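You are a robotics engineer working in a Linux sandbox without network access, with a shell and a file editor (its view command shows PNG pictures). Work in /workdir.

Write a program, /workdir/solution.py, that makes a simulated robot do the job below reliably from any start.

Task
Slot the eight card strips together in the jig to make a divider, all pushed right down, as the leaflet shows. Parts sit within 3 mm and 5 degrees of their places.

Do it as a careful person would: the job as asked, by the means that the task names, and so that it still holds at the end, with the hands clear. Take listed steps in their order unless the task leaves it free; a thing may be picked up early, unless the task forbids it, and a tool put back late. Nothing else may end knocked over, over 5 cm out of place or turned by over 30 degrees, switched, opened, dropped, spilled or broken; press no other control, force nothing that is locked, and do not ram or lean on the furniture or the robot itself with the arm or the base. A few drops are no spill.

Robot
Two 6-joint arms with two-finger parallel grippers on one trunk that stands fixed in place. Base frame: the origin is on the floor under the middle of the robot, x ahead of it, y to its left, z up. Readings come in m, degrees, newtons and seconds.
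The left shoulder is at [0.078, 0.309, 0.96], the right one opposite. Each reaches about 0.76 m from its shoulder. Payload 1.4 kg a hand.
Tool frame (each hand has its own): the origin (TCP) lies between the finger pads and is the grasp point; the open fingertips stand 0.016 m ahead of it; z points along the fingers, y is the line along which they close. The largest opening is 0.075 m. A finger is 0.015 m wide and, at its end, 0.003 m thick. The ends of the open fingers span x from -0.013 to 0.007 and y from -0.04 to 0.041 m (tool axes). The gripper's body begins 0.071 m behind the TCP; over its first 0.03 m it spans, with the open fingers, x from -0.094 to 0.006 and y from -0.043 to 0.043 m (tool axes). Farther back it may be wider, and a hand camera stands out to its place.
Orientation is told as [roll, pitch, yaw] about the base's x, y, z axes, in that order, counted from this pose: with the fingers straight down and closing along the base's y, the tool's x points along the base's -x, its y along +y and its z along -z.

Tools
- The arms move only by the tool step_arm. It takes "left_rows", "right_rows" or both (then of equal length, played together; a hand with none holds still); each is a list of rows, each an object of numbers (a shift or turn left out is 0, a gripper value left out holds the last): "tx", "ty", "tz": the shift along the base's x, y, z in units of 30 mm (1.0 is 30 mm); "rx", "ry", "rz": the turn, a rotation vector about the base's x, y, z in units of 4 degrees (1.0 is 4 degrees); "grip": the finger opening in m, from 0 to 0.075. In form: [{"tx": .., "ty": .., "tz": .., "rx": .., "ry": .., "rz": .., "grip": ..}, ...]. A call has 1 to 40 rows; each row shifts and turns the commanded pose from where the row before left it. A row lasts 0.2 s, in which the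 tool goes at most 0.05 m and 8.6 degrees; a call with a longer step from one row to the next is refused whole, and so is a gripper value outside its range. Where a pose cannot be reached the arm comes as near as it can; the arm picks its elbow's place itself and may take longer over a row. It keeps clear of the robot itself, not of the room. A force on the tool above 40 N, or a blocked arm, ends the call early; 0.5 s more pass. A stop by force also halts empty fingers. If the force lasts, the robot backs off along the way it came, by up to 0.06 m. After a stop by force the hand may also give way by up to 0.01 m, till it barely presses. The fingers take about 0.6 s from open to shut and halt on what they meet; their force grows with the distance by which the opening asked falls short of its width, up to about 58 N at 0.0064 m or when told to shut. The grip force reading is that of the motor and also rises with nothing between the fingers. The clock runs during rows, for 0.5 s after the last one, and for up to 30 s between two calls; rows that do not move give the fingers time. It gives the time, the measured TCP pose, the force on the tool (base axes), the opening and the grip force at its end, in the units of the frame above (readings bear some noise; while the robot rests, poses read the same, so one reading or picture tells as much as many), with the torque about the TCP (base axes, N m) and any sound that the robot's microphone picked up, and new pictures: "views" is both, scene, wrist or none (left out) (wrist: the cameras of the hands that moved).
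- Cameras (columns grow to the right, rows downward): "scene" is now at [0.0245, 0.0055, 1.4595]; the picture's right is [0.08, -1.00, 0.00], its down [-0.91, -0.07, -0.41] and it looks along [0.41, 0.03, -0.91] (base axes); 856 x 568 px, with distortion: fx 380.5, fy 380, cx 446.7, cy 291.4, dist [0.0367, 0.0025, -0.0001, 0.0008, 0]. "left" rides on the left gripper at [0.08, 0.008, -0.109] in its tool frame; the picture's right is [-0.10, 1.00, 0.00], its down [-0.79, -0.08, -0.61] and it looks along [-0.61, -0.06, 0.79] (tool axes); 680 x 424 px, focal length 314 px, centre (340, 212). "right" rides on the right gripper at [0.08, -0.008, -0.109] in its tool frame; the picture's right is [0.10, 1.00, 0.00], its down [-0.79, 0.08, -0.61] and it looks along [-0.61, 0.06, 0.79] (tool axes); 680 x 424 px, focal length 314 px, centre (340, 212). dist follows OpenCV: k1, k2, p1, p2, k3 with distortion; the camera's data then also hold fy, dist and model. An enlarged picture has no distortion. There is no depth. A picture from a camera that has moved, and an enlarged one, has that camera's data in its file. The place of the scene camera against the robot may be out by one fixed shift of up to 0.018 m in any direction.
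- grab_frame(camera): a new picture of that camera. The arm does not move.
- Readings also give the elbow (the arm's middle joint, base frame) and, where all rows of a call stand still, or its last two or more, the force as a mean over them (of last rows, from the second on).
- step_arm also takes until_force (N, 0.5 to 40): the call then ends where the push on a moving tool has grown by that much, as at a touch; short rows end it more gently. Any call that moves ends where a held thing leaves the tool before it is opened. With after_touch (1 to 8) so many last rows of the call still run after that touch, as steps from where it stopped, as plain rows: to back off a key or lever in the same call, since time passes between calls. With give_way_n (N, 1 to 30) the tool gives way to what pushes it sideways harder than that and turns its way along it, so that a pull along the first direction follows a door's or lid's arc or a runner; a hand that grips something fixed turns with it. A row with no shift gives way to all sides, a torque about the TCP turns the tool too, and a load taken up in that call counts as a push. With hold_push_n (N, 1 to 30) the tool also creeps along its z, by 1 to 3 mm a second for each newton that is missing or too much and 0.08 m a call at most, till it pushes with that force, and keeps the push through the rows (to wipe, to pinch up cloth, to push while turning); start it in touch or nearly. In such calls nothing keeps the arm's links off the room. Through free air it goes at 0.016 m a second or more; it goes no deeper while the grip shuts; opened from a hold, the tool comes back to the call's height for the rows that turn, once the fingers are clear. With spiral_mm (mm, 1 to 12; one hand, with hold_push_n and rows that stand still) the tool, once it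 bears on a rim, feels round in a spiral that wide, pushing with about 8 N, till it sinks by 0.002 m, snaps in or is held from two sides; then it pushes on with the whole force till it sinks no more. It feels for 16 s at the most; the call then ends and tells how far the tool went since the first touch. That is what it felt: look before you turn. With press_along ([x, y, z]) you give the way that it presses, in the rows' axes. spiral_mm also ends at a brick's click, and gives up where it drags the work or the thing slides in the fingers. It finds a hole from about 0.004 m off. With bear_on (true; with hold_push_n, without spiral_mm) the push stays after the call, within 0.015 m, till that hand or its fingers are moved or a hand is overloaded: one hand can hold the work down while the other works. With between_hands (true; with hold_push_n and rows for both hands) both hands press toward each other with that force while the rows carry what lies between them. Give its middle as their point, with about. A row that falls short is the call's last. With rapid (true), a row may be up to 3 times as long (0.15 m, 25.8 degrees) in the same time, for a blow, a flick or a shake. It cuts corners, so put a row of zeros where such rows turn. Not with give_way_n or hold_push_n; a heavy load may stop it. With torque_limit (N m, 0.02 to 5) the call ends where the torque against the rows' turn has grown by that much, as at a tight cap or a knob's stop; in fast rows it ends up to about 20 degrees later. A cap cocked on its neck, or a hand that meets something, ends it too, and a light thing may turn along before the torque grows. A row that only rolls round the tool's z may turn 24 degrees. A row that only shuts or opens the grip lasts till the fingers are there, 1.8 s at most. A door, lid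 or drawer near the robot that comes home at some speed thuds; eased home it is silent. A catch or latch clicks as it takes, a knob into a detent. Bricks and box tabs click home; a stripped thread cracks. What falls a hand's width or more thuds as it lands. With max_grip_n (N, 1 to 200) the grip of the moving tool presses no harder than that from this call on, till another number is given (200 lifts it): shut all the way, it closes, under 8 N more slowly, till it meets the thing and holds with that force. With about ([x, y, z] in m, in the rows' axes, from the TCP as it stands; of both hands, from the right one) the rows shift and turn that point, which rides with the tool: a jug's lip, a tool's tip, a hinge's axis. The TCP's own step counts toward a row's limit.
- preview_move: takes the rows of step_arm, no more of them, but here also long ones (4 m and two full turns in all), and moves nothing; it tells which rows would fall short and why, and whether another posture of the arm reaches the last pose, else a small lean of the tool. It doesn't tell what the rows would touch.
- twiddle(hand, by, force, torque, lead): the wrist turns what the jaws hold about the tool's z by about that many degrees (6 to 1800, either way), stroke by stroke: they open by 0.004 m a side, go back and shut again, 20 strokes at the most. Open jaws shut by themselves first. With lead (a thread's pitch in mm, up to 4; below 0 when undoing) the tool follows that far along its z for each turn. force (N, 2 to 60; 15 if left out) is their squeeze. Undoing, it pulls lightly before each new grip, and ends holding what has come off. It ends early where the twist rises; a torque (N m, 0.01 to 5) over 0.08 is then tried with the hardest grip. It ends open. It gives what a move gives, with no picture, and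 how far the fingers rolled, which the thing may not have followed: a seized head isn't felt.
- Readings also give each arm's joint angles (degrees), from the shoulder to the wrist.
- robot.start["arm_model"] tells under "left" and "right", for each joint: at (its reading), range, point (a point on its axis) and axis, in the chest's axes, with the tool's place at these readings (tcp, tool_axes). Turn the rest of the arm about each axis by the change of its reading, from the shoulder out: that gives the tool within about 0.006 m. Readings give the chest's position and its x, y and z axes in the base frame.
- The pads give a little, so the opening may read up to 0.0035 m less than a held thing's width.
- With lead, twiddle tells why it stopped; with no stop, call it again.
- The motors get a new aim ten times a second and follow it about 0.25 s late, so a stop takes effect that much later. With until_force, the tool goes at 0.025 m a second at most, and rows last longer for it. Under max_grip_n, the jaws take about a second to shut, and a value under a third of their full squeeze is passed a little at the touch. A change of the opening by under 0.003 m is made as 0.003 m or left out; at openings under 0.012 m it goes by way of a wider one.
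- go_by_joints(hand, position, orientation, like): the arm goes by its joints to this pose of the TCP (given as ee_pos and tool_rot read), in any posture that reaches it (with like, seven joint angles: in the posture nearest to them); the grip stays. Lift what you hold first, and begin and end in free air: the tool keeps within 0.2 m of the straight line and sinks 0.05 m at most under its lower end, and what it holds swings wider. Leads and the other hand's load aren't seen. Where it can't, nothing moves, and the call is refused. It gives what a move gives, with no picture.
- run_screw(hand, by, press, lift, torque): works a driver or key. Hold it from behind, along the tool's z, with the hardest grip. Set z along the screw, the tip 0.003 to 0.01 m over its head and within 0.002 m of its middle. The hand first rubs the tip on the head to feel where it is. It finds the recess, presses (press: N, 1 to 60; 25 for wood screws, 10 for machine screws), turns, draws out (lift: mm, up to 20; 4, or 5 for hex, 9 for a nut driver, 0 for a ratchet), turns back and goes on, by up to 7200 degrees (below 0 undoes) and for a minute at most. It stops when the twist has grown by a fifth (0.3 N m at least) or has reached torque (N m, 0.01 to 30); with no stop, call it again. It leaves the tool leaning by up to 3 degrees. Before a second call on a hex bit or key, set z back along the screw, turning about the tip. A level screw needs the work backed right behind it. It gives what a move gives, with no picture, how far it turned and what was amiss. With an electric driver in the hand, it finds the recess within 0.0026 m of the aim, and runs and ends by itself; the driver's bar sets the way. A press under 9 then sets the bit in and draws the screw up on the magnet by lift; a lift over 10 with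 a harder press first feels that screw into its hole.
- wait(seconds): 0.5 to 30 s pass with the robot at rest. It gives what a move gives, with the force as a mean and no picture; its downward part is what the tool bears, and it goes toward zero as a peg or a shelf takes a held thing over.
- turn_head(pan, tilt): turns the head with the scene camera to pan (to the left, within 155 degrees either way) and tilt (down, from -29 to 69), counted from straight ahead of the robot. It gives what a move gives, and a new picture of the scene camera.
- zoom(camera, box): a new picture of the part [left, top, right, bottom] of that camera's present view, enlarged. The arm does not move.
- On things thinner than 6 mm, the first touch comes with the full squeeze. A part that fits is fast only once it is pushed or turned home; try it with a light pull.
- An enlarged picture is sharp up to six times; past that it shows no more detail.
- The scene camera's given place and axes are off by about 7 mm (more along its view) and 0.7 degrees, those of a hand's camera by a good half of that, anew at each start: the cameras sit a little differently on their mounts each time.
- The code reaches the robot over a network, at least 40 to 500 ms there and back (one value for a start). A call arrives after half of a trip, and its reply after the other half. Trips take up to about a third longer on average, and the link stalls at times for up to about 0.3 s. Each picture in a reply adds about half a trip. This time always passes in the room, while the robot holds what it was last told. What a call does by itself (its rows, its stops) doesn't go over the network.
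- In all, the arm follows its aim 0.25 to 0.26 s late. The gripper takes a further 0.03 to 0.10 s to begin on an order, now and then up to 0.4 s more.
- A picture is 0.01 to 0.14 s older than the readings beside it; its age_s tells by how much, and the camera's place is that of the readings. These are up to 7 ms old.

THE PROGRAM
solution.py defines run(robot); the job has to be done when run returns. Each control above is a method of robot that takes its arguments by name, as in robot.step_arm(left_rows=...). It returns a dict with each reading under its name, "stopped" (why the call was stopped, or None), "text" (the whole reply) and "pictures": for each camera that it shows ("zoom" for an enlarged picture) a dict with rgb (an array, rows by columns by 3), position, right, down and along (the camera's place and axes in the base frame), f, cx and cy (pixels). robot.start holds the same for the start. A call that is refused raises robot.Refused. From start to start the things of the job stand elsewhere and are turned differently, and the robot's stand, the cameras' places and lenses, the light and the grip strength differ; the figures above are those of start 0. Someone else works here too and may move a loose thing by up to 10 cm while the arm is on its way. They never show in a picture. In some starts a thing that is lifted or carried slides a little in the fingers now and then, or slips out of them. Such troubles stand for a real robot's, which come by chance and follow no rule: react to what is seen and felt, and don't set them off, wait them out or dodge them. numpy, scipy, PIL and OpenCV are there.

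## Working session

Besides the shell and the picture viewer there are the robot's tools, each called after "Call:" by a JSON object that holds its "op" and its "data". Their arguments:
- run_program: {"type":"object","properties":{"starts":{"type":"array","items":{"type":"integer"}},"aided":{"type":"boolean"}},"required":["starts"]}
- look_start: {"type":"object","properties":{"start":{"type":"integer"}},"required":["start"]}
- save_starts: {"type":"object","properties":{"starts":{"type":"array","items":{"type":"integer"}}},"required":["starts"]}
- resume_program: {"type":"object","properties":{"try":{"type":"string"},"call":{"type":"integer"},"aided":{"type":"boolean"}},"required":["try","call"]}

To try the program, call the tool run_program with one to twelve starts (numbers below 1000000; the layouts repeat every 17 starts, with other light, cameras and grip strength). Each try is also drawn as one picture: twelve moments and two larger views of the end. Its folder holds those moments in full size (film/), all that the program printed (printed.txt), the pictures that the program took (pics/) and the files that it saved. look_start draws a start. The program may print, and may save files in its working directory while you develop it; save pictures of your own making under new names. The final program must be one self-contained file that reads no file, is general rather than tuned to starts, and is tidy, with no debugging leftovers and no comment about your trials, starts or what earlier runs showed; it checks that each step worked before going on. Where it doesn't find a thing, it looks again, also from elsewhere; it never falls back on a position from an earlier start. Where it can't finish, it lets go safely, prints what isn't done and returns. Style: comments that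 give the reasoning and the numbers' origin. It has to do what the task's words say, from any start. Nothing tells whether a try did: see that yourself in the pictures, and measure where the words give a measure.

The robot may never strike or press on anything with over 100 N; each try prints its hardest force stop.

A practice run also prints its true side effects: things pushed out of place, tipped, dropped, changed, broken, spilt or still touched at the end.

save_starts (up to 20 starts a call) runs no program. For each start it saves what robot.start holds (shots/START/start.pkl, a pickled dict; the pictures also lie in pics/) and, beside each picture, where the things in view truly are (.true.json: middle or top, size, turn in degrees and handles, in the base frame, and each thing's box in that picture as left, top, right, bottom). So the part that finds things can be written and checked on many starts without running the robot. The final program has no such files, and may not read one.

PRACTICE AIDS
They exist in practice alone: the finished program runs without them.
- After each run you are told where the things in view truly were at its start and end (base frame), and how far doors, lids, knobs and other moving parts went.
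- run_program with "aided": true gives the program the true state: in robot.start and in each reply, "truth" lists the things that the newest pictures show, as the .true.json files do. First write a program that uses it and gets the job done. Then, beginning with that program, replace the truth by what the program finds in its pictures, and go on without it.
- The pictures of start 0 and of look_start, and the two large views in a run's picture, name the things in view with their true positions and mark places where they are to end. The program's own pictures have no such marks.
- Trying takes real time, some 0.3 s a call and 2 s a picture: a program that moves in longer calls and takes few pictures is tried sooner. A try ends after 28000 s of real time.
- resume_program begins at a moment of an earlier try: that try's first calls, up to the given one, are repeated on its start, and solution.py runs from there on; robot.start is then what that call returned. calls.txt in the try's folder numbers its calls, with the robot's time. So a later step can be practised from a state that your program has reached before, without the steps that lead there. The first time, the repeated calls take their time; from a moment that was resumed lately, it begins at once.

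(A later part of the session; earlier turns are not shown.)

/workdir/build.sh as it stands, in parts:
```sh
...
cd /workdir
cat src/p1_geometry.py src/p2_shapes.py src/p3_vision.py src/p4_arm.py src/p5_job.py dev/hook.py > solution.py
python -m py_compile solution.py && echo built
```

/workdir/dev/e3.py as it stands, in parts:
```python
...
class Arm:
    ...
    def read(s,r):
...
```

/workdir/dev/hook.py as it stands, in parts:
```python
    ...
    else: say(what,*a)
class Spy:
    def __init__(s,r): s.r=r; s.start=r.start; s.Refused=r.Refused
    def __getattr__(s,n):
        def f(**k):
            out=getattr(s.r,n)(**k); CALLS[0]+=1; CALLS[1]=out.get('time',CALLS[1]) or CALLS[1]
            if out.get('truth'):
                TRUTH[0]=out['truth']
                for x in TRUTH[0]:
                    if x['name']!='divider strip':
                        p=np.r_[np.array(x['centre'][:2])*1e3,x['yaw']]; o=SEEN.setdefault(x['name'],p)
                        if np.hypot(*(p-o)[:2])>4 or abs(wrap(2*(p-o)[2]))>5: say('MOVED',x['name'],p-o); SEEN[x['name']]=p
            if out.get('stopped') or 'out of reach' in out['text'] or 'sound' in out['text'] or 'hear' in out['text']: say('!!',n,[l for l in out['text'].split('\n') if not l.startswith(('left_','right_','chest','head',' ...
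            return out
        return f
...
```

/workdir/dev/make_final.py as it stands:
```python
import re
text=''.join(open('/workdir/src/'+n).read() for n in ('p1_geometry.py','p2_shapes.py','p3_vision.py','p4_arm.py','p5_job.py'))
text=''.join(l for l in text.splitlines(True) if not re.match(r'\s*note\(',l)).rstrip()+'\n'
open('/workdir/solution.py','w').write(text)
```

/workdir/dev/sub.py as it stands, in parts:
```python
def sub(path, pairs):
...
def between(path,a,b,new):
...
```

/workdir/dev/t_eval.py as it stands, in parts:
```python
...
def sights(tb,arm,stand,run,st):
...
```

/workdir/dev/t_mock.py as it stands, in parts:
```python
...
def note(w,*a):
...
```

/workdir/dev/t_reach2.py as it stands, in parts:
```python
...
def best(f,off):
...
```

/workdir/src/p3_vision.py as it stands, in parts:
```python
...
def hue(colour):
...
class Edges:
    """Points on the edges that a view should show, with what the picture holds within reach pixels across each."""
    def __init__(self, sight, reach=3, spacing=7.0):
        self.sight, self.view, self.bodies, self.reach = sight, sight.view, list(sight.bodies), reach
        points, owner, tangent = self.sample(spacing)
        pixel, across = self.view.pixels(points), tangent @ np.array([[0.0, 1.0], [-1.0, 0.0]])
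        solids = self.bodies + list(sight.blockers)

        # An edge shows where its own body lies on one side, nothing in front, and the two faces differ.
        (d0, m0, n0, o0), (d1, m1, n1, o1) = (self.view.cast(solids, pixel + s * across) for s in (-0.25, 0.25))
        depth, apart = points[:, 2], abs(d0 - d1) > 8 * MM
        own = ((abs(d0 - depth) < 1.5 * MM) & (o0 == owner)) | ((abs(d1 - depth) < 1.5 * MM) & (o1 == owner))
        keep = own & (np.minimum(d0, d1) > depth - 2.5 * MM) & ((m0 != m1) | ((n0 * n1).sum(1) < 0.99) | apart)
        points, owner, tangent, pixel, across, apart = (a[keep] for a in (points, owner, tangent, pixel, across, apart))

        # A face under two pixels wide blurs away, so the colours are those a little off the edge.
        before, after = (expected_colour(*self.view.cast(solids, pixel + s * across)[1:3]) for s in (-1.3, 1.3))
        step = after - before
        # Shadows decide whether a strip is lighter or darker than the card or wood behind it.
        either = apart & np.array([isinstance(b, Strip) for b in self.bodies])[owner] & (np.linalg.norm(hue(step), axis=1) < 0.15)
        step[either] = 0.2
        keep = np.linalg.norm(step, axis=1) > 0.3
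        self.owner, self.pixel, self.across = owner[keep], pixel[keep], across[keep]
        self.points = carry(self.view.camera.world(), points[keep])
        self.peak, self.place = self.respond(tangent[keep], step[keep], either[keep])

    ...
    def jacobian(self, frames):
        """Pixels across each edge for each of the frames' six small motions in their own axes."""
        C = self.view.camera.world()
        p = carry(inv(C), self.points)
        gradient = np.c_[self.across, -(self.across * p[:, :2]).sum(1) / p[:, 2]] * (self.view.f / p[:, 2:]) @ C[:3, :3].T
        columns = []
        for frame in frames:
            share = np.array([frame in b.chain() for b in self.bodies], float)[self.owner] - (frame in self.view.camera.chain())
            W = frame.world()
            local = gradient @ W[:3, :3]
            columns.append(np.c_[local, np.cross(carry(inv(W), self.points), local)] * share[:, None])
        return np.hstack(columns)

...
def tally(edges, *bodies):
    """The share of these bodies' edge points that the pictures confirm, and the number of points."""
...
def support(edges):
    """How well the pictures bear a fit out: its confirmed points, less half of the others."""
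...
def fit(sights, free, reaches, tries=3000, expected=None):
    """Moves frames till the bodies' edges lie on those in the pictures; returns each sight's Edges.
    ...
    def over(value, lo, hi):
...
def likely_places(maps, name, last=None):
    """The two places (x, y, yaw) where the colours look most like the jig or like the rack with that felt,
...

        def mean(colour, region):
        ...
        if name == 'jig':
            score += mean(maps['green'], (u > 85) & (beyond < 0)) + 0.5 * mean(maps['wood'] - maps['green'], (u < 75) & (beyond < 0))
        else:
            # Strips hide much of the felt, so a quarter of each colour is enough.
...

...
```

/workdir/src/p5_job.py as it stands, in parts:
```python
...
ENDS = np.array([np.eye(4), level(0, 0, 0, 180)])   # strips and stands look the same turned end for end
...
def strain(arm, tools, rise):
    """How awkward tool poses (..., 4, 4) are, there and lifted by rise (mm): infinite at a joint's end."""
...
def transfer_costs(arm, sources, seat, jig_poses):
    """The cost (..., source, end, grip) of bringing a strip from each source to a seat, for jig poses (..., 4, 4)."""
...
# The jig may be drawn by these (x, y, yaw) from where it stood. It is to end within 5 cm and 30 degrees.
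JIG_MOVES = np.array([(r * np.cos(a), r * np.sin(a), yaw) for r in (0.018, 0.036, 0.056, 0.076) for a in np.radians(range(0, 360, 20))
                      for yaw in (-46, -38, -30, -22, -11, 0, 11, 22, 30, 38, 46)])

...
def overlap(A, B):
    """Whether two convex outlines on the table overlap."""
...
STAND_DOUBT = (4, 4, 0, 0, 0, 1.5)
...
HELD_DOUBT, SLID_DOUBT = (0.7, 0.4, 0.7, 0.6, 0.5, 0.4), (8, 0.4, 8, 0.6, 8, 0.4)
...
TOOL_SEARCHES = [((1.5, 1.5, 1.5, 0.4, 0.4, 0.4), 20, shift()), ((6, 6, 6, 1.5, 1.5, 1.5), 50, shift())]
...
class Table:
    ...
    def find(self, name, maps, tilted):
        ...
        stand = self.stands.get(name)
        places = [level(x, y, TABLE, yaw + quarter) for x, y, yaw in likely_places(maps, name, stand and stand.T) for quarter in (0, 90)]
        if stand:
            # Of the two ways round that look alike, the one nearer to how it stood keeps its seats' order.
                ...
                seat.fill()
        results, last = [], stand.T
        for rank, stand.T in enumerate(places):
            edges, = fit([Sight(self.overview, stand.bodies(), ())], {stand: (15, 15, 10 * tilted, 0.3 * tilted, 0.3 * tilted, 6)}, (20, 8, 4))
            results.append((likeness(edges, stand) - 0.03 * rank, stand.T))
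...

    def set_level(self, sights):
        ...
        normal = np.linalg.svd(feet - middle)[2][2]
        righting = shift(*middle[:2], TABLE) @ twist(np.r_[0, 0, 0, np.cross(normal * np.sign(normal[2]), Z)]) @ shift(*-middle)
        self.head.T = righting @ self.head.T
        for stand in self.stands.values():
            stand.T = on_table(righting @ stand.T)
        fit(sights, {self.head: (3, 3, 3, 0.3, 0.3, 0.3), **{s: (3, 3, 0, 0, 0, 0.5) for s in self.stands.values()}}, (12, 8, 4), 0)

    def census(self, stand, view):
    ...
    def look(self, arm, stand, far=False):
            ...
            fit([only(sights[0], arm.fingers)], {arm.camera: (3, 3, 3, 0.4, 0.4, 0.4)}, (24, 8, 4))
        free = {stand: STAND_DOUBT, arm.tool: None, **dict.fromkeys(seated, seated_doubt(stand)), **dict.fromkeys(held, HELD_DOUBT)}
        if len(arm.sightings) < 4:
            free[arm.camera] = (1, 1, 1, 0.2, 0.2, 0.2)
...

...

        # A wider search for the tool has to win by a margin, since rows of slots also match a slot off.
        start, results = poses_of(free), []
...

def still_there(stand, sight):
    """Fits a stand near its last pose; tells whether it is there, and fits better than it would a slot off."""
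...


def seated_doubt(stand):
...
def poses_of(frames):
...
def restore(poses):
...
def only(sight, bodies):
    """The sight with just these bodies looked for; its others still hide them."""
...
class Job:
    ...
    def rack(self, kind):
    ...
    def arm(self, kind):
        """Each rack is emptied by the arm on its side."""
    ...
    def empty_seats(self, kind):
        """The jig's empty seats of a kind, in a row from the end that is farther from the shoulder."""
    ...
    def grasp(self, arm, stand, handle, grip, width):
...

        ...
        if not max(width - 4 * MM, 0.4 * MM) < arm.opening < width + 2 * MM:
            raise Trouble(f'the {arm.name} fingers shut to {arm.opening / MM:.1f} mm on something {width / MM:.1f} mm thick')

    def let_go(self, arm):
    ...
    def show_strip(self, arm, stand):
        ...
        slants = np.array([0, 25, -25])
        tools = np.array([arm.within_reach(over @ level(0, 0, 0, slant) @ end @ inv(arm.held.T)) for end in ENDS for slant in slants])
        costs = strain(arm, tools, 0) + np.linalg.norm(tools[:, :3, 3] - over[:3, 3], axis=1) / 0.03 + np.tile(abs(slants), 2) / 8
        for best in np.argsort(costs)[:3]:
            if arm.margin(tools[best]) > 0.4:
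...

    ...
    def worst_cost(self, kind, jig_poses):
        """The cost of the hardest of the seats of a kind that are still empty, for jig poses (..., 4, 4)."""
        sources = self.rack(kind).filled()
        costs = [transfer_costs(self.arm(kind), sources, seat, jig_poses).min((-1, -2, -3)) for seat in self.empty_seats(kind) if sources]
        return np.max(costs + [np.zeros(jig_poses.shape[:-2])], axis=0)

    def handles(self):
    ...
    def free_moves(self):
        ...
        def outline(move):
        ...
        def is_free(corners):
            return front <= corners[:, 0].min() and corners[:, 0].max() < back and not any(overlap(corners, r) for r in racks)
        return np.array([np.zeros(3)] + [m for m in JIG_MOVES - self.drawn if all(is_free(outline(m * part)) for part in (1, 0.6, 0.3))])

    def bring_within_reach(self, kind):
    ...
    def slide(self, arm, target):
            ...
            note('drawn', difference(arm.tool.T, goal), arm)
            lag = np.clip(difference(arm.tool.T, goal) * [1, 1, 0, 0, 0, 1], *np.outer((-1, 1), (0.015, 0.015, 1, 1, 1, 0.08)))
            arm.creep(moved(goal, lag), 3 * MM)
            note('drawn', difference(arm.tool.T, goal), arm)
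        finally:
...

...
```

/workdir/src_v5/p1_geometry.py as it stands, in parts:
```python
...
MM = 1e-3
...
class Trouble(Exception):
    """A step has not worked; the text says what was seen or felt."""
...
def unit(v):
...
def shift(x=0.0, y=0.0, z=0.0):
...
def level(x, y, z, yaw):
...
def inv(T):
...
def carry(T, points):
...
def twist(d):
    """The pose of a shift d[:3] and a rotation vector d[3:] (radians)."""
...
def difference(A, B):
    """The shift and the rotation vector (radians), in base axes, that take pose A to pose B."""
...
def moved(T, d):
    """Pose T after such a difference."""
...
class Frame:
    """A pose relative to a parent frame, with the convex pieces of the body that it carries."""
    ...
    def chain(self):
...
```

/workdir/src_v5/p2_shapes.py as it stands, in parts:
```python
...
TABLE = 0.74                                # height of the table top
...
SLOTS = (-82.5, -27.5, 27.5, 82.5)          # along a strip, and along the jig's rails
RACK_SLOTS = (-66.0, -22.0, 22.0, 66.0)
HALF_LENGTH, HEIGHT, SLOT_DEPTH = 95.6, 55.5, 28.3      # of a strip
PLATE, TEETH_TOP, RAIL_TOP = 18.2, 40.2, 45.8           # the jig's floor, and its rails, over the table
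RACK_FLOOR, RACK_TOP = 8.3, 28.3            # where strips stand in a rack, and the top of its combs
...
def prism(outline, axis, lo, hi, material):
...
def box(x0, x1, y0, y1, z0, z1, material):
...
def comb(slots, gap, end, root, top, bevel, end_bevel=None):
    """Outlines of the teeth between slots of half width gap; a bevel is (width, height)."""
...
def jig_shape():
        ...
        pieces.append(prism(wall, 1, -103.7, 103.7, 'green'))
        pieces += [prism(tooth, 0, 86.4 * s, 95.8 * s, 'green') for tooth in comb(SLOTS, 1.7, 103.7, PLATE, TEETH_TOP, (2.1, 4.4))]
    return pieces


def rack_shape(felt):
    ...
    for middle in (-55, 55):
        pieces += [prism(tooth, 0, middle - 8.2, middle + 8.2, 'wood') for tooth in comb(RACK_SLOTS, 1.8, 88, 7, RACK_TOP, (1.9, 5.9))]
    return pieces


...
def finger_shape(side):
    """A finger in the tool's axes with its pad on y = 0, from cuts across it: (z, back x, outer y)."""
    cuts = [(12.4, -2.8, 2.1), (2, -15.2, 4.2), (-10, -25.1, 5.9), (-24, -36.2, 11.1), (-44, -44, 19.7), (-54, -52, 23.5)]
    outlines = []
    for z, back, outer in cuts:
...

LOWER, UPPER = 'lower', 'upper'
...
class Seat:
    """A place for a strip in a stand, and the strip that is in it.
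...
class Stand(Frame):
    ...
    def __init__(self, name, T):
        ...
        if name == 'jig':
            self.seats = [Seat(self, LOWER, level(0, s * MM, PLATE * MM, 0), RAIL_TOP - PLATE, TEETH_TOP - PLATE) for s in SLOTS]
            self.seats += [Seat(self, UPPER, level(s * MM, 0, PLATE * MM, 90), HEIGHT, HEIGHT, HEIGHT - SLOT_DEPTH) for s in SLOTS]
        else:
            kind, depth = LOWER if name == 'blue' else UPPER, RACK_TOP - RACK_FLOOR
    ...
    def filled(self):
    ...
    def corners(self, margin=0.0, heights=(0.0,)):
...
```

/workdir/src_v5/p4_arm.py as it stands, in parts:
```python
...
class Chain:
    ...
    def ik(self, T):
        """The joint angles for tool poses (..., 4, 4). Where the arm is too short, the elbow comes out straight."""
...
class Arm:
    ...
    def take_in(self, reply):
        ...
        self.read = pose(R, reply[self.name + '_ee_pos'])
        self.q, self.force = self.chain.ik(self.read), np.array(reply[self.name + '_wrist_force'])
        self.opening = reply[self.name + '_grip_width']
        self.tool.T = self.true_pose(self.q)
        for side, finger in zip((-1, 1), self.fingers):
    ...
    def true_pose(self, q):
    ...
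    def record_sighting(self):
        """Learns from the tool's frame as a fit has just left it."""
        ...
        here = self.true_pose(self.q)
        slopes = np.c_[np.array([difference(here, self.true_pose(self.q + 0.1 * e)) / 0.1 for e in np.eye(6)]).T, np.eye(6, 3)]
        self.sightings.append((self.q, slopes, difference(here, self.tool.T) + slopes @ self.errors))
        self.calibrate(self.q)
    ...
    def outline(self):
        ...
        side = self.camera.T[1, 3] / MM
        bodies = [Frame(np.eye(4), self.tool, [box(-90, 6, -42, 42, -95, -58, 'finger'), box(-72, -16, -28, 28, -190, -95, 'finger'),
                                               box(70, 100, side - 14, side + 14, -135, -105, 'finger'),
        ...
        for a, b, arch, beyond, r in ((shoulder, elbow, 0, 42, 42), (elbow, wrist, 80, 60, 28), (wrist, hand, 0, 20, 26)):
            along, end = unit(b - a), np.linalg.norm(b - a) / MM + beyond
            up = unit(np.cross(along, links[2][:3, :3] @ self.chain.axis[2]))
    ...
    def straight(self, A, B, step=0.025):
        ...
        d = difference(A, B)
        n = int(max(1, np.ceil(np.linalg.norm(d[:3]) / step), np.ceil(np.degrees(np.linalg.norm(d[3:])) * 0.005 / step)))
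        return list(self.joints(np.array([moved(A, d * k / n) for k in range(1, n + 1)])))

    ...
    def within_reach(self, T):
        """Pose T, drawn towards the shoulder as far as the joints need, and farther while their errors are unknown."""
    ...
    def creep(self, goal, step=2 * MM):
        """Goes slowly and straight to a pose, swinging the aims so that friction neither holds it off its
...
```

```bash
cd /workdir && export OMP_NUM_THREADS=1 && ./build.sh && SPEC="021_start71:1 021_start71:42 021_start76:11 021_start76:12 021_start76:13 021_start73:50 021_start99:60 022_start87:58 021_start71:23" && python dev/t_re.py $SPEC | sed 's/cpu.*//' > /tmp/before.txt; cp -r src src_v6; python - <<'EOF'
exec(open('dev/sub.py').read())
sub('src/p2_shapes.py',[
("""        pieces += [prism(tooth, 0, 86.4 * s, 95.8 * s, 'green') for tooth in comb(SLOTS, 1.7, 103.7, PLATE, TEETH_TOP, (2.1, 4.4))]
""","""        for tooth in comb(SLOTS, 1.7, 103.7, PLATE, TEETH_TOP, (2.1, 4.4)):
            pieces.append(prism(tooth, 0, 86.4 * s, 95.8 * s, 'green'))
"""),
("""        pieces += [prism(tooth, 0, middle - 8.2, middle + 8.2, 'wood') for tooth in comb(RACK_SLOTS, 1.8, 88, 7, RACK_TOP, (1.9, 5.9))]
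""","""        for tooth in comb(RACK_SLOTS, 1.8, 88, 7, RACK_TOP, (1.9, 5.9)):
            pieces.append(prism(tooth, 0, middle - 8.2, middle + 8.2, 'wood'))
"""),
("(-10, -25.1, 5.9), (-24, -36.2, 11.1), (-44,","(-10, -25.1, 5.9),\n            (-24, -36.2, 11.1), (-44,"),
("""            self.seats = [Seat(self, LOWER, level(0, s * MM, PLATE * MM, 0), RAIL_TOP - PLATE, TEETH_TOP - PLATE) for s in SLOTS]
            self.seats += [Seat(self, UPPER, level(s * MM, 0, PLATE * MM, 90), HEIGHT, HEIGHT, HEIGHT - SLOT_DEPTH) for s in SLOTS]
""","""            lower, upper = (RAIL_TOP - PLATE, TEETH_TOP - PLATE), (HEIGHT, HEIGHT, HEIGHT - SLOT_DEPTH)
            self.seats = [Seat(self, LOWER, level(0, s * MM, PLATE * MM, 0), *lower) for s in SLOTS]
            self.seats += [Seat(self, UPPER, level(s * MM, 0, PLATE * MM, 90), *upper) for s in SLOTS]
"""),
])
sub('src/p3_vision.py',[
("""        either = apart & np.array([isinstance(b, Strip) for b in self.bodies])[owner] & (np.linalg.norm(hue(step), axis=1) < 0.15)
""","""        on_strip = np.array([isinstance(b, Strip) for b in self.bodies])[owner]
        either = on_strip & apart & (np.linalg.norm(hue(step), axis=1) < 0.15)
"""),
("""        gradient = np.c_[self.across, -(self.across * p[:, :2]).sum(1) / p[:, 2]] * (self.view.f / p[:, 2:]) @ C[:3, :3].T
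""","""        gradient = np.c_[self.across, -(self.across * p[:, :2]).sum(1) / p[:, 2]] * (self.view.f / p[:, 2:])
        gradient = gradient @ C[:3, :3].T
"""),
("""            share = np.array([frame in b.chain() for b in self.bodies], float)[self.owner] - (frame in self.view.camera.chain())
""","""            # A frame that carries both the camera and a body doesn't move that body in the picture.
            share = np.array([frame in b.chain() for b in self.bodies], float)[self.owner]
            share -= frame in self.view.camera.chain()
"""),
("""            score += mean(maps['green'], (u > 85) & (beyond < 0)) + 0.5 * mean(maps['wood'] - maps['green'], (u < 75) & (beyond < 0))
""","""            rails, floor = (u > 85) & (beyond < 0), (u < 75) & (beyond < 0)
            score += mean(maps['green'], rails) + 0.5 * mean(maps['wood'] - maps['green'], floor)
"""),
])
sub('src/p4_arm.py',[
("""        self.q, self.force = self.chain.ik(self.read), np.array(reply[self.name + '_wrist_force'])
        self.opening = reply[self.name + '_grip_width']
""","""        self.q, self.opening = self.chain.ik(self.read), reply[self.name + '_grip_width']
"""),
("""        slopes = np.c_[np.array([difference(here, self.true_pose(self.q + 0.1 * e)) / 0.1 for e in np.eye(6)]).T, np.eye(6, 3)]
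""","""        by_joint = [difference(here, self.true_pose(self.q + 0.1 * e)) / 0.1 for e in np.eye(6)]
        slopes = np.c_[np.transpose(by_joint), np.eye(6, 3)]
"""),
("""        n = int(max(1, np.ceil(np.linalg.norm(d[:3]) / step), np.ceil(np.degrees(np.linalg.norm(d[3:])) * 0.005 / step)))
""","""        length = max(np.linalg.norm(d[:3]), np.degrees(np.linalg.norm(d[3:])) * 5 * MM)     # a degree counts as 5 mm
        n = int(max(1, np.ceil(length / step)))
"""),
])
between('src/p4_arm.py',"        bodies = [Frame(np.eye(4), self.tool, [box(-90","            along, end = unit(b - a)",
'''        gripper = [box(-90, 6, -42, 42, -95, -58, 'finger'), box(-72, -16, -28, 28, -190, -95, 'finger'),
                   box(70, 100, side - 14, side + 14, -135, -105, 'finger'),
                   box(-16, 70, side / 2 - 8, side / 2 + 8, -135, -115, 'finger')]
        bodies, hand = [Frame(np.eye(4), self.tool, gripper)], carry(self.tool.T, (-0.044, 0, -0.166))
        # A link's ends; how far it arches over the first and stands out beyond the second; half its thickness (mm).
        limbs = [(shoulder, elbow, 0, 42, 42), (elbow, wrist, 80, 60, 28), (wrist, hand, 0, 20, 26)]
        for a, b, arch, beyond, r in limbs:
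''')
P='src/p5_job.py'
sub(P,[
("""for r in (0.018, 0.036, 0.056, 0.076) for a in np.radians(range(0, 360, 20))
                      for yaw in""","""for r in (0.018, 0.036, 0.056, 0.076)
                      for a in np.radians(range(0, 360, 20)) for yaw in"""),
("""        places = [level(x, y, TABLE, yaw + quarter) for x, y, yaw in likely_places(maps, name, stand and stand.T) for quarter in (0, 90)]
""","""        likely = likely_places(maps, name, stand.T if stand else None)
        places = [level(x, y, TABLE, yaw + quarter) for x, y, yaw in likely for quarter in (0, 90)]
"""),
("""        results, last = [], stand.T
""","""        results, last, rough = [], stand.T, (15, 15, 10 * tilted, 0.3 * tilted, 0.3 * tilted, 6)
"""),
("{stand: (15, 15, 10 * tilted, 0.3 * tilted, 0.3 * tilted, 6)}, (20, 8, 4))","{stand: rough}, (20, 8, 4))"),
("""        righting = shift(*middle[:2], TABLE) @ twist(np.r_[0, 0, 0, np.cross(normal * np.sign(normal[2]), Z)]) @ shift(*-middle)
""","""        tilt = twist(np.r_[0, 0, 0, np.cross(normal * np.sign(normal[2]), Z)])
        righting = shift(*middle[:2], TABLE) @ tilt @ shift(*-middle)
"""),
("""        fit(sights, {self.head: (3, 3, 3, 0.3, 0.3, 0.3), **{s: (3, 3, 0, 0, 0, 0.5) for s in self.stands.values()}}, (12, 8, 4), 0)
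""","""        free = {self.head: (3, 3, 3, 0.3, 0.3, 0.3), **dict.fromkeys(self.stands.values(), (3, 3, 0, 0, 0, 0.5))}
        fit(sights, free, (12, 8, 4), 0)
"""),
("""        free = {stand: STAND_DOUBT, arm.tool: None, **dict.fromkeys(seated, seated_doubt(stand)), **dict.fromkeys(held, HELD_DOUBT)}
""","""        free = {stand: STAND_DOUBT, arm.tool: None}
        free.update({strip: HELD_DOUBT if strip is arm.held else seated_doubt(stand) for strip in seated + held})
"""),
("""            raise Trouble(f'the {arm.name} fingers shut to {arm.opening / MM:.1f} mm on something {width / MM:.1f} mm thick')
""","""            raise Trouble(f'the {arm.name} fingers shut to {arm.opening / MM:.1f} mm instead of {width / MM:.1f} mm')
"""),
("""        tools = np.array([arm.within_reach(over @ level(0, 0, 0, slant) @ end @ inv(arm.held.T)) for end in ENDS for slant in slants])
        costs = strain(arm, tools, 0) + np.linalg.norm(tools[:, :3, 3] - over[:3, 3], axis=1) / 0.03 + np.tile(abs(slants), 2) / 8
""","""        places = [over @ level(0, 0, 0, slant) @ end for end in ENDS for slant in slants]
        tools = np.array([arm.within_reach(place @ inv(arm.held.T)) for place in places])
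        away = np.linalg.norm(tools[:, :3, 3] - over[:3, 3], axis=1)
        costs = strain(arm, tools, 0) + away / 0.03 + np.tile(abs(slants), 2) / 8
"""),
("""        sources = self.rack(kind).filled()
        costs = [transfer_costs(self.arm(kind), sources, seat, jig_poses).min((-1, -2, -3)) for seat in self.empty_seats(kind) if sources]
""","""        sources = self.rack(kind).filled()
        seats = self.empty_seats(kind) if sources else []
        costs = [transfer_costs(self.arm(kind), sources, seat, jig_poses).min((-1, -2, -3)) for seat in seats]
"""),
("""            return front <= corners[:, 0].min() and corners[:, 0].max() < back and not any(overlap(corners, r) for r in racks)
        return np.array([np.zeros(3)] + [m for m in JIG_MOVES - self.drawn if all(is_free(outline(m * part)) for part in (1, 0.6, 0.3))])
""","""            x = corners[:, 0]
            return front <= x.min() and x.max() < back and not any(overlap(corners, rack) for rack in racks)
        moves = [m for m in JIG_MOVES - self.drawn if all(is_free(outline(m * part)) for part in (1, 0.6, 0.3))]
        return np.array([np.zeros(3)] + moves)
"""),
("""            lag = np.clip(difference(arm.tool.T, goal) * [1, 1, 0, 0, 0, 1], *np.outer((-1, 1), (0.015, 0.015, 1, 1, 1, 0.08)))
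            arm.creep(moved(goal, lag), 3 * MM)
""","""            most = np.array([0.015, 0.015, 0, 0, 0, 0.08])
            arm.creep(moved(goal, np.clip(difference(arm.tool.T, goal), -most, most)), 3 * MM)
"""),
])
between(P,"        # A wider search for the tool has to win","def still_there(",'''        edges = find_tool(arm, stand, sights, free, expected, far)
        if tally(edges[:1], *stand.bodies())[0] < 0.5:
            note('lost', edges, stand)
            restore(known)
            raise Trouble(f'the {arm.name} hand does not see the {stand.name} stand')
        if arm.held:
            edges = check_grip(arm, sights, free, expected, edges)
        note('look', edges, arm, stand)
        arm.record_sighting()
        return edges


def find_tool(arm, stand, sights, free, expected, far):
    """Fits all free frames after ever wider searches for the tool, till one is convincing; returns the Edges.
    Rows of slots also match a slot off, so a wider search has to win by a margin, and a long jump is doubted."""
    start, results = poses_of(free), []
    for rank, (doubt, reach, aside) in enumerate(TOOL_SEARCHES):
        restore({**start, arm.tool: aside @ start[arm.tool]})
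        fit([only(sights[0], stand.bodies())], {arm.tool: doubt}, (reach, 12, 4))
        edges = fit(sights, {**free, arm.tool: doubt}, (10, 6, 4), 0, expected)
        results.append((support(edges) - 5 * min(rank, 2), edges, poses_of(free), doubt))
        _, edges, best, free[arm.tool] = max(results, key=lambda result: result[0])
        jump = np.linalg.norm((best[arm.tool] - start[arm.tool])[:3, 3])
        if arm.sightings and rank >= far and tally(edges[:1], *stand.bodies())[0] > 0.7 and jump < 15 * MM:
            break
    note('tool', [(r[0], tally(r[1][:1], *stand.bodies())[0]) for r in results])
    restore(best)
    return edges


def check_grip(arm, sights, free, expected, edges):
    """Sees whether the held strip has slid in the fingers, and takes that over; returns the Edges that fit.
    Only the head's view of the strip's face tells, and that takes some hundred points on its edges."""
    strip, before = arm.held, poses_of(free)
    count = tally(edges[1:], strip)[1]
    if count > 110:
        # Its long edges settle the height and the slant first, then its slots and ends the rest.
        for doubt in (SLID_DOUBT, (12, 0, 0.5, 0, 0.5, 0)):
            fit([only(sight, [strip]) for sight in sights], {strip: doubt}, (70, 10, 4))
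        slid = fit(sights, {**free, strip: SLID_DOUBT}, (6, 4), 0, expected)
        note('slid', support(slid) - support(edges), arm, tally(slid[1:], strip))
        if support(slid) > support(edges) + 15 and tally(slid[1:], strip)[0] > 0.5:
            strip.rest, edges = strip.T, slid
        else:
            restore(before)
            if count > 160:
                strip.rest = strip.T
    share, count = tally(edges[1:], strip)
    arm.checked = count > 110 and share > 0.7
    return edges


''')
s=open('dev/hook.py').read().replace("class Spy:","Arm.force=''\nclass Spy:",1); open('dev/hook.py','w').write(s)
EOF
./build.sh && python dev/t_re.py $SPEC | sed 's/cpu.*//' > /tmp/after.txt; diff /tmp/before.txt /tmp/after.txt && echo same; cat /tmp/after.txt | cut -c1-150; python dev/t_mock.py 0.003 2>&1 | tail -20 | cut -c1-160
```

```text
built
built
same
  tool 344/0.12 794/0.81 786/0.80 786/0.80 786/0.80 786/0.80 467/0.36 786/0.80 783/0.80 426/0.26 786/0.80
021_start71:1 ok ['0.81(297)', '0.89(555)'] -7.4 21.2 6.9 0.0 -4.6 2.1 l0.92 
  tool 1372/0.72 1366/0.71
021_start71:42 ok ['0.72(386)', '0.90(1035)'] 1.9 2.7 -1.6 -0.2 -0.6 -0.0 l0.91 
  tool 708/0.88 700/0.88
021_start76:11 ok ['0.88(197)', '0.98(451)'] -1.4 3.1 1.5 0.4 0.3 -0.2 l0.96 
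  tool 651/0.86
021_start76:12 ok ['0.86(191)', '1.00(405)'] 0.1 -0.3 0.2 0.1 0.2 -0.1 l0.96 
  tool 610/0.86
021_start76:13 ok ['0.86(184)', '0.99(393)'] 0.3 -0.0 0.4 0.0 0.2 0.0 l0.96 
  tool 1786/0.92 1778/0.91
021_start73:50 ok ['0.92(575)', '0.93(1261)'] -0.3 -0.2 -0.6 0.1 0.0 -0.0 l0.94 
  tool 1340/0.96 1338/0.96
021_start99:60 ok ['0.96(446)', '0.93(890)'] 0.2 0.9 -0.2 0.1 -0.1 0.0 l0.92 
  tool 1122/0.38 1464/0.78 1462/0.78 1462/0.78 1464/0.78 1592/0.82 1591/0.82 1590/0.82 1465/0.78 1463/0.78 1460/0.78
022_start87:58 ok ['0.82(699)', '0.86(1187)'] -33.0 0.8 -0.6 -0.1 0.3 0.0 l0.91 
  tool 1111/0.90
021_start71:23 ok ['0.90(367)', '0.89(885)'] -0.0 -0.3 -0.9 0.1 0.1 -0.1 l0.92 
0 MOVE[23.3>4.1 -34 12 -22] d0.1 l20(0.8) l10(0.2) l15(0.4) l15(0.4) u20(0.8) u10(0.3) u10(0.2) u10(0.2) [-34.  12. -22.] | t454 looks 63 minmargin 9.6 cpu 1.0
1 MOVE[4.1>3.1 -36 0 22] d0.0 l15(0.4) l10(0.2) l5(0.1) l0(0.0) u10(0.2) u5(0.1) u0(0.1) u0(0.0) [-36.   0.  22.] | t481 looks 63 minmargin 7.1 cpu 0.9
2 l15(0.5) l5(0.1) l0(0.1) l0(0.1) u10(0.2) u5(0.1) u0(0.1) u0(0.1) [0. 0. 0.] | t441 looks 60 minmargin 3.1 cpu 0.8
3 l30(1.5) l15(0.4) l5(0.1) l5(0.1) u20(0.7) u10(0.2) u5(0.1) u5(0.1) [0. 0. 0.] | t418 looks 60 minmargin 7.9 cpu 0.8
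4 MOVE[21.1>5.5 -76 0 46] d0.1 l10(0.2) l5(0.1) l5(0.1) l0(0.1) u10(0.2) u10(0.2) u5(0.1) u5(0.1) MOVE[0.0>0.0 -76 0 46] d0.1 [-18.   0.   0.] | t526 looks 66 m
5 l10(0.2) l5(0.1) l0(0.0) l0(0.0) u5(0.1) u0(0.1) u0(0.0) u0(0.0) [0. 0. 0.] | t421 looks 60 minmargin 6.6 cpu 0.8
6 l20(0.7) l10(0.2) l5(0.1) l5(0.1) u5(0.1) u0(0.0) u0(0.0) u0(0.0) [0. 0. 0.] | t437 looks 60 minmargin 9.6 cpu 0.8
7 MOVE[25.6>6.7 -43 -36 46] d0.1 l10(0.3) l5(0.1) l5(0.1) l5(0.1) u30(1.4) u25(1.0) u20(0.9) u20(0.6) MOVE[0.0>0.0 -43 -36 46] d0.1 [-14. -12.  11.] | t498 look
8 MOVE[23.5>6.0 -71 -26 -46] d0.1 l10(0.2) l10(0.2) l10(0.2) l10(0.2) u20(0.7) u10(0.2) u5(0.1) u5(0.1) MOVE[0.0>0.0 -71 -26 -46] d0.1 [-17.  -6.  -0.] | t511 l
9 MOVE[18.6>4.3 -36 0 22] d0.1 l25(1.1) l10(0.2) l5(0.1) l0(0.0) u20(0.7) u15(0.4) u10(0.2) u10(0.2) [-36.   0.  22.] | t486 looks 63 minmargin 9.1 cpu 0.9
10 MOVE[8.2>4.5 -28 -23 -22] d0.3 l5(0.0) l5(0.0) l5(0.0) l5(0.0) u35(2.0) u25(1.3) u25(1.0) u20(0.7) [-28. -23. -22.] | t465 looks 63 minmargin 12.1 cpu 1.0
11 MOVE[8.5>4.1 -34 12 -22] d0.1 l5(0.1) l0(0.1) l0(0.1) l0(0.1) u30(1.5) u20(0.7) u15(0.4) u10(0.2) [-34.  12. -22.] | t467 looks 63 minmargin 9.2 cpu 1.0
12 l35(2.0) l30(1.4) l30(1.4) l30(1.5) u35(2.0) u20(1.0) u15(0.4) u10(0.2) [0. 0. 0.] | t424 looks 60 minmargin 4.2 cpu 2.3
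13 l0(0.0) l0(0.0) l0(0.0) l0(0.0) u10(0.2) u5(0.1) u5(0.1) u5(0.1) [0. 0. 0.] | t431 looks 60 minmargin 15.2 cpu 0.8
14 MOVE[23.2>6.4 -58 49 -38] d0.2 l20(0.7) l15(0.4) l10(0.2) l10(0.2) u20(0.7) u10(0.2) u10(0.2) u10(0.2) MOVE[0.0>0.0 -58 49 -38] d0.2 [-14.  12.   0.] | t508 
15 MOVE[23.8>4.3 -28 23 -22] d0.1 l25(1.1) l10(0.3) l0(0.1) l0(0.1) u15(0.7) u5(0.2) u0(0.1) u0(0.1) [-28.  23. -22.] | t476 looks 63 minmargin 11.6 cpu 1.2
16 MOVE[9.7>5.5 -28 23 -22] d0.1 l35(2.0) l30(1.9) l30(1.5) l30(1.5) u25(1.0) u20(0.7) u15(0.4) u15(0.4) [-28.  23. -22.] | t470 looks 63 minmargin 10.6 cpu 1.4
```

```bash
cd /workdir && python dev/make_final.py && python -m py_compile solution.py && cp solution.py dev/final_a.py && md5sum solution.py && awk 'length($0)>120' solution.py | wc -l && grep -c "note(" solution.py; tail -32 solution.py
```

```text
bba10b5a16a22c08756945b9699f18c6  solution.py
1
0
            self.back_off()
            if arm.held:
                self.survey()
                self.insert(arm, self.rack_place(arm)[0])
        if arm.held:
            tool = arm.within_reach(self.rack_place(arm)[1])
            with suppress(Trouble):
                arm.travel(shift(z=0.04) @ tool)
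                arm.creep(tool)
            self.let_go(arm)
        arm.park()

    def run(self):
        """Works on till the job is done, or eight tries in a row have brought no further strip in."""
        most = failures = 0
        while failures < 8:
            try:
                self.carry_on(new_grip=failures > 1)
                return print('The divider is together: all eight strips are seen in their seats.')
            except (Trouble, self.table.robot.Refused) as trouble:
                print(f'With {self.seated()} strips in: {trouble}.')
            most, failures = max(most, self.seated()), 1 if self.seated() > most else failures + 1
        for arm in self.arms:
            with suppress(Trouble, self.table.robot.Refused):
                self.empty_hand(arm)
        print(f'Not finished: {8 - self.seated()} of the eight strips are not seen in their seats in the jig.')
        if out_of_place(self.drawn):
            print('The jig is not back in its place.')


def run(robot):
    Job(robot).run()
```

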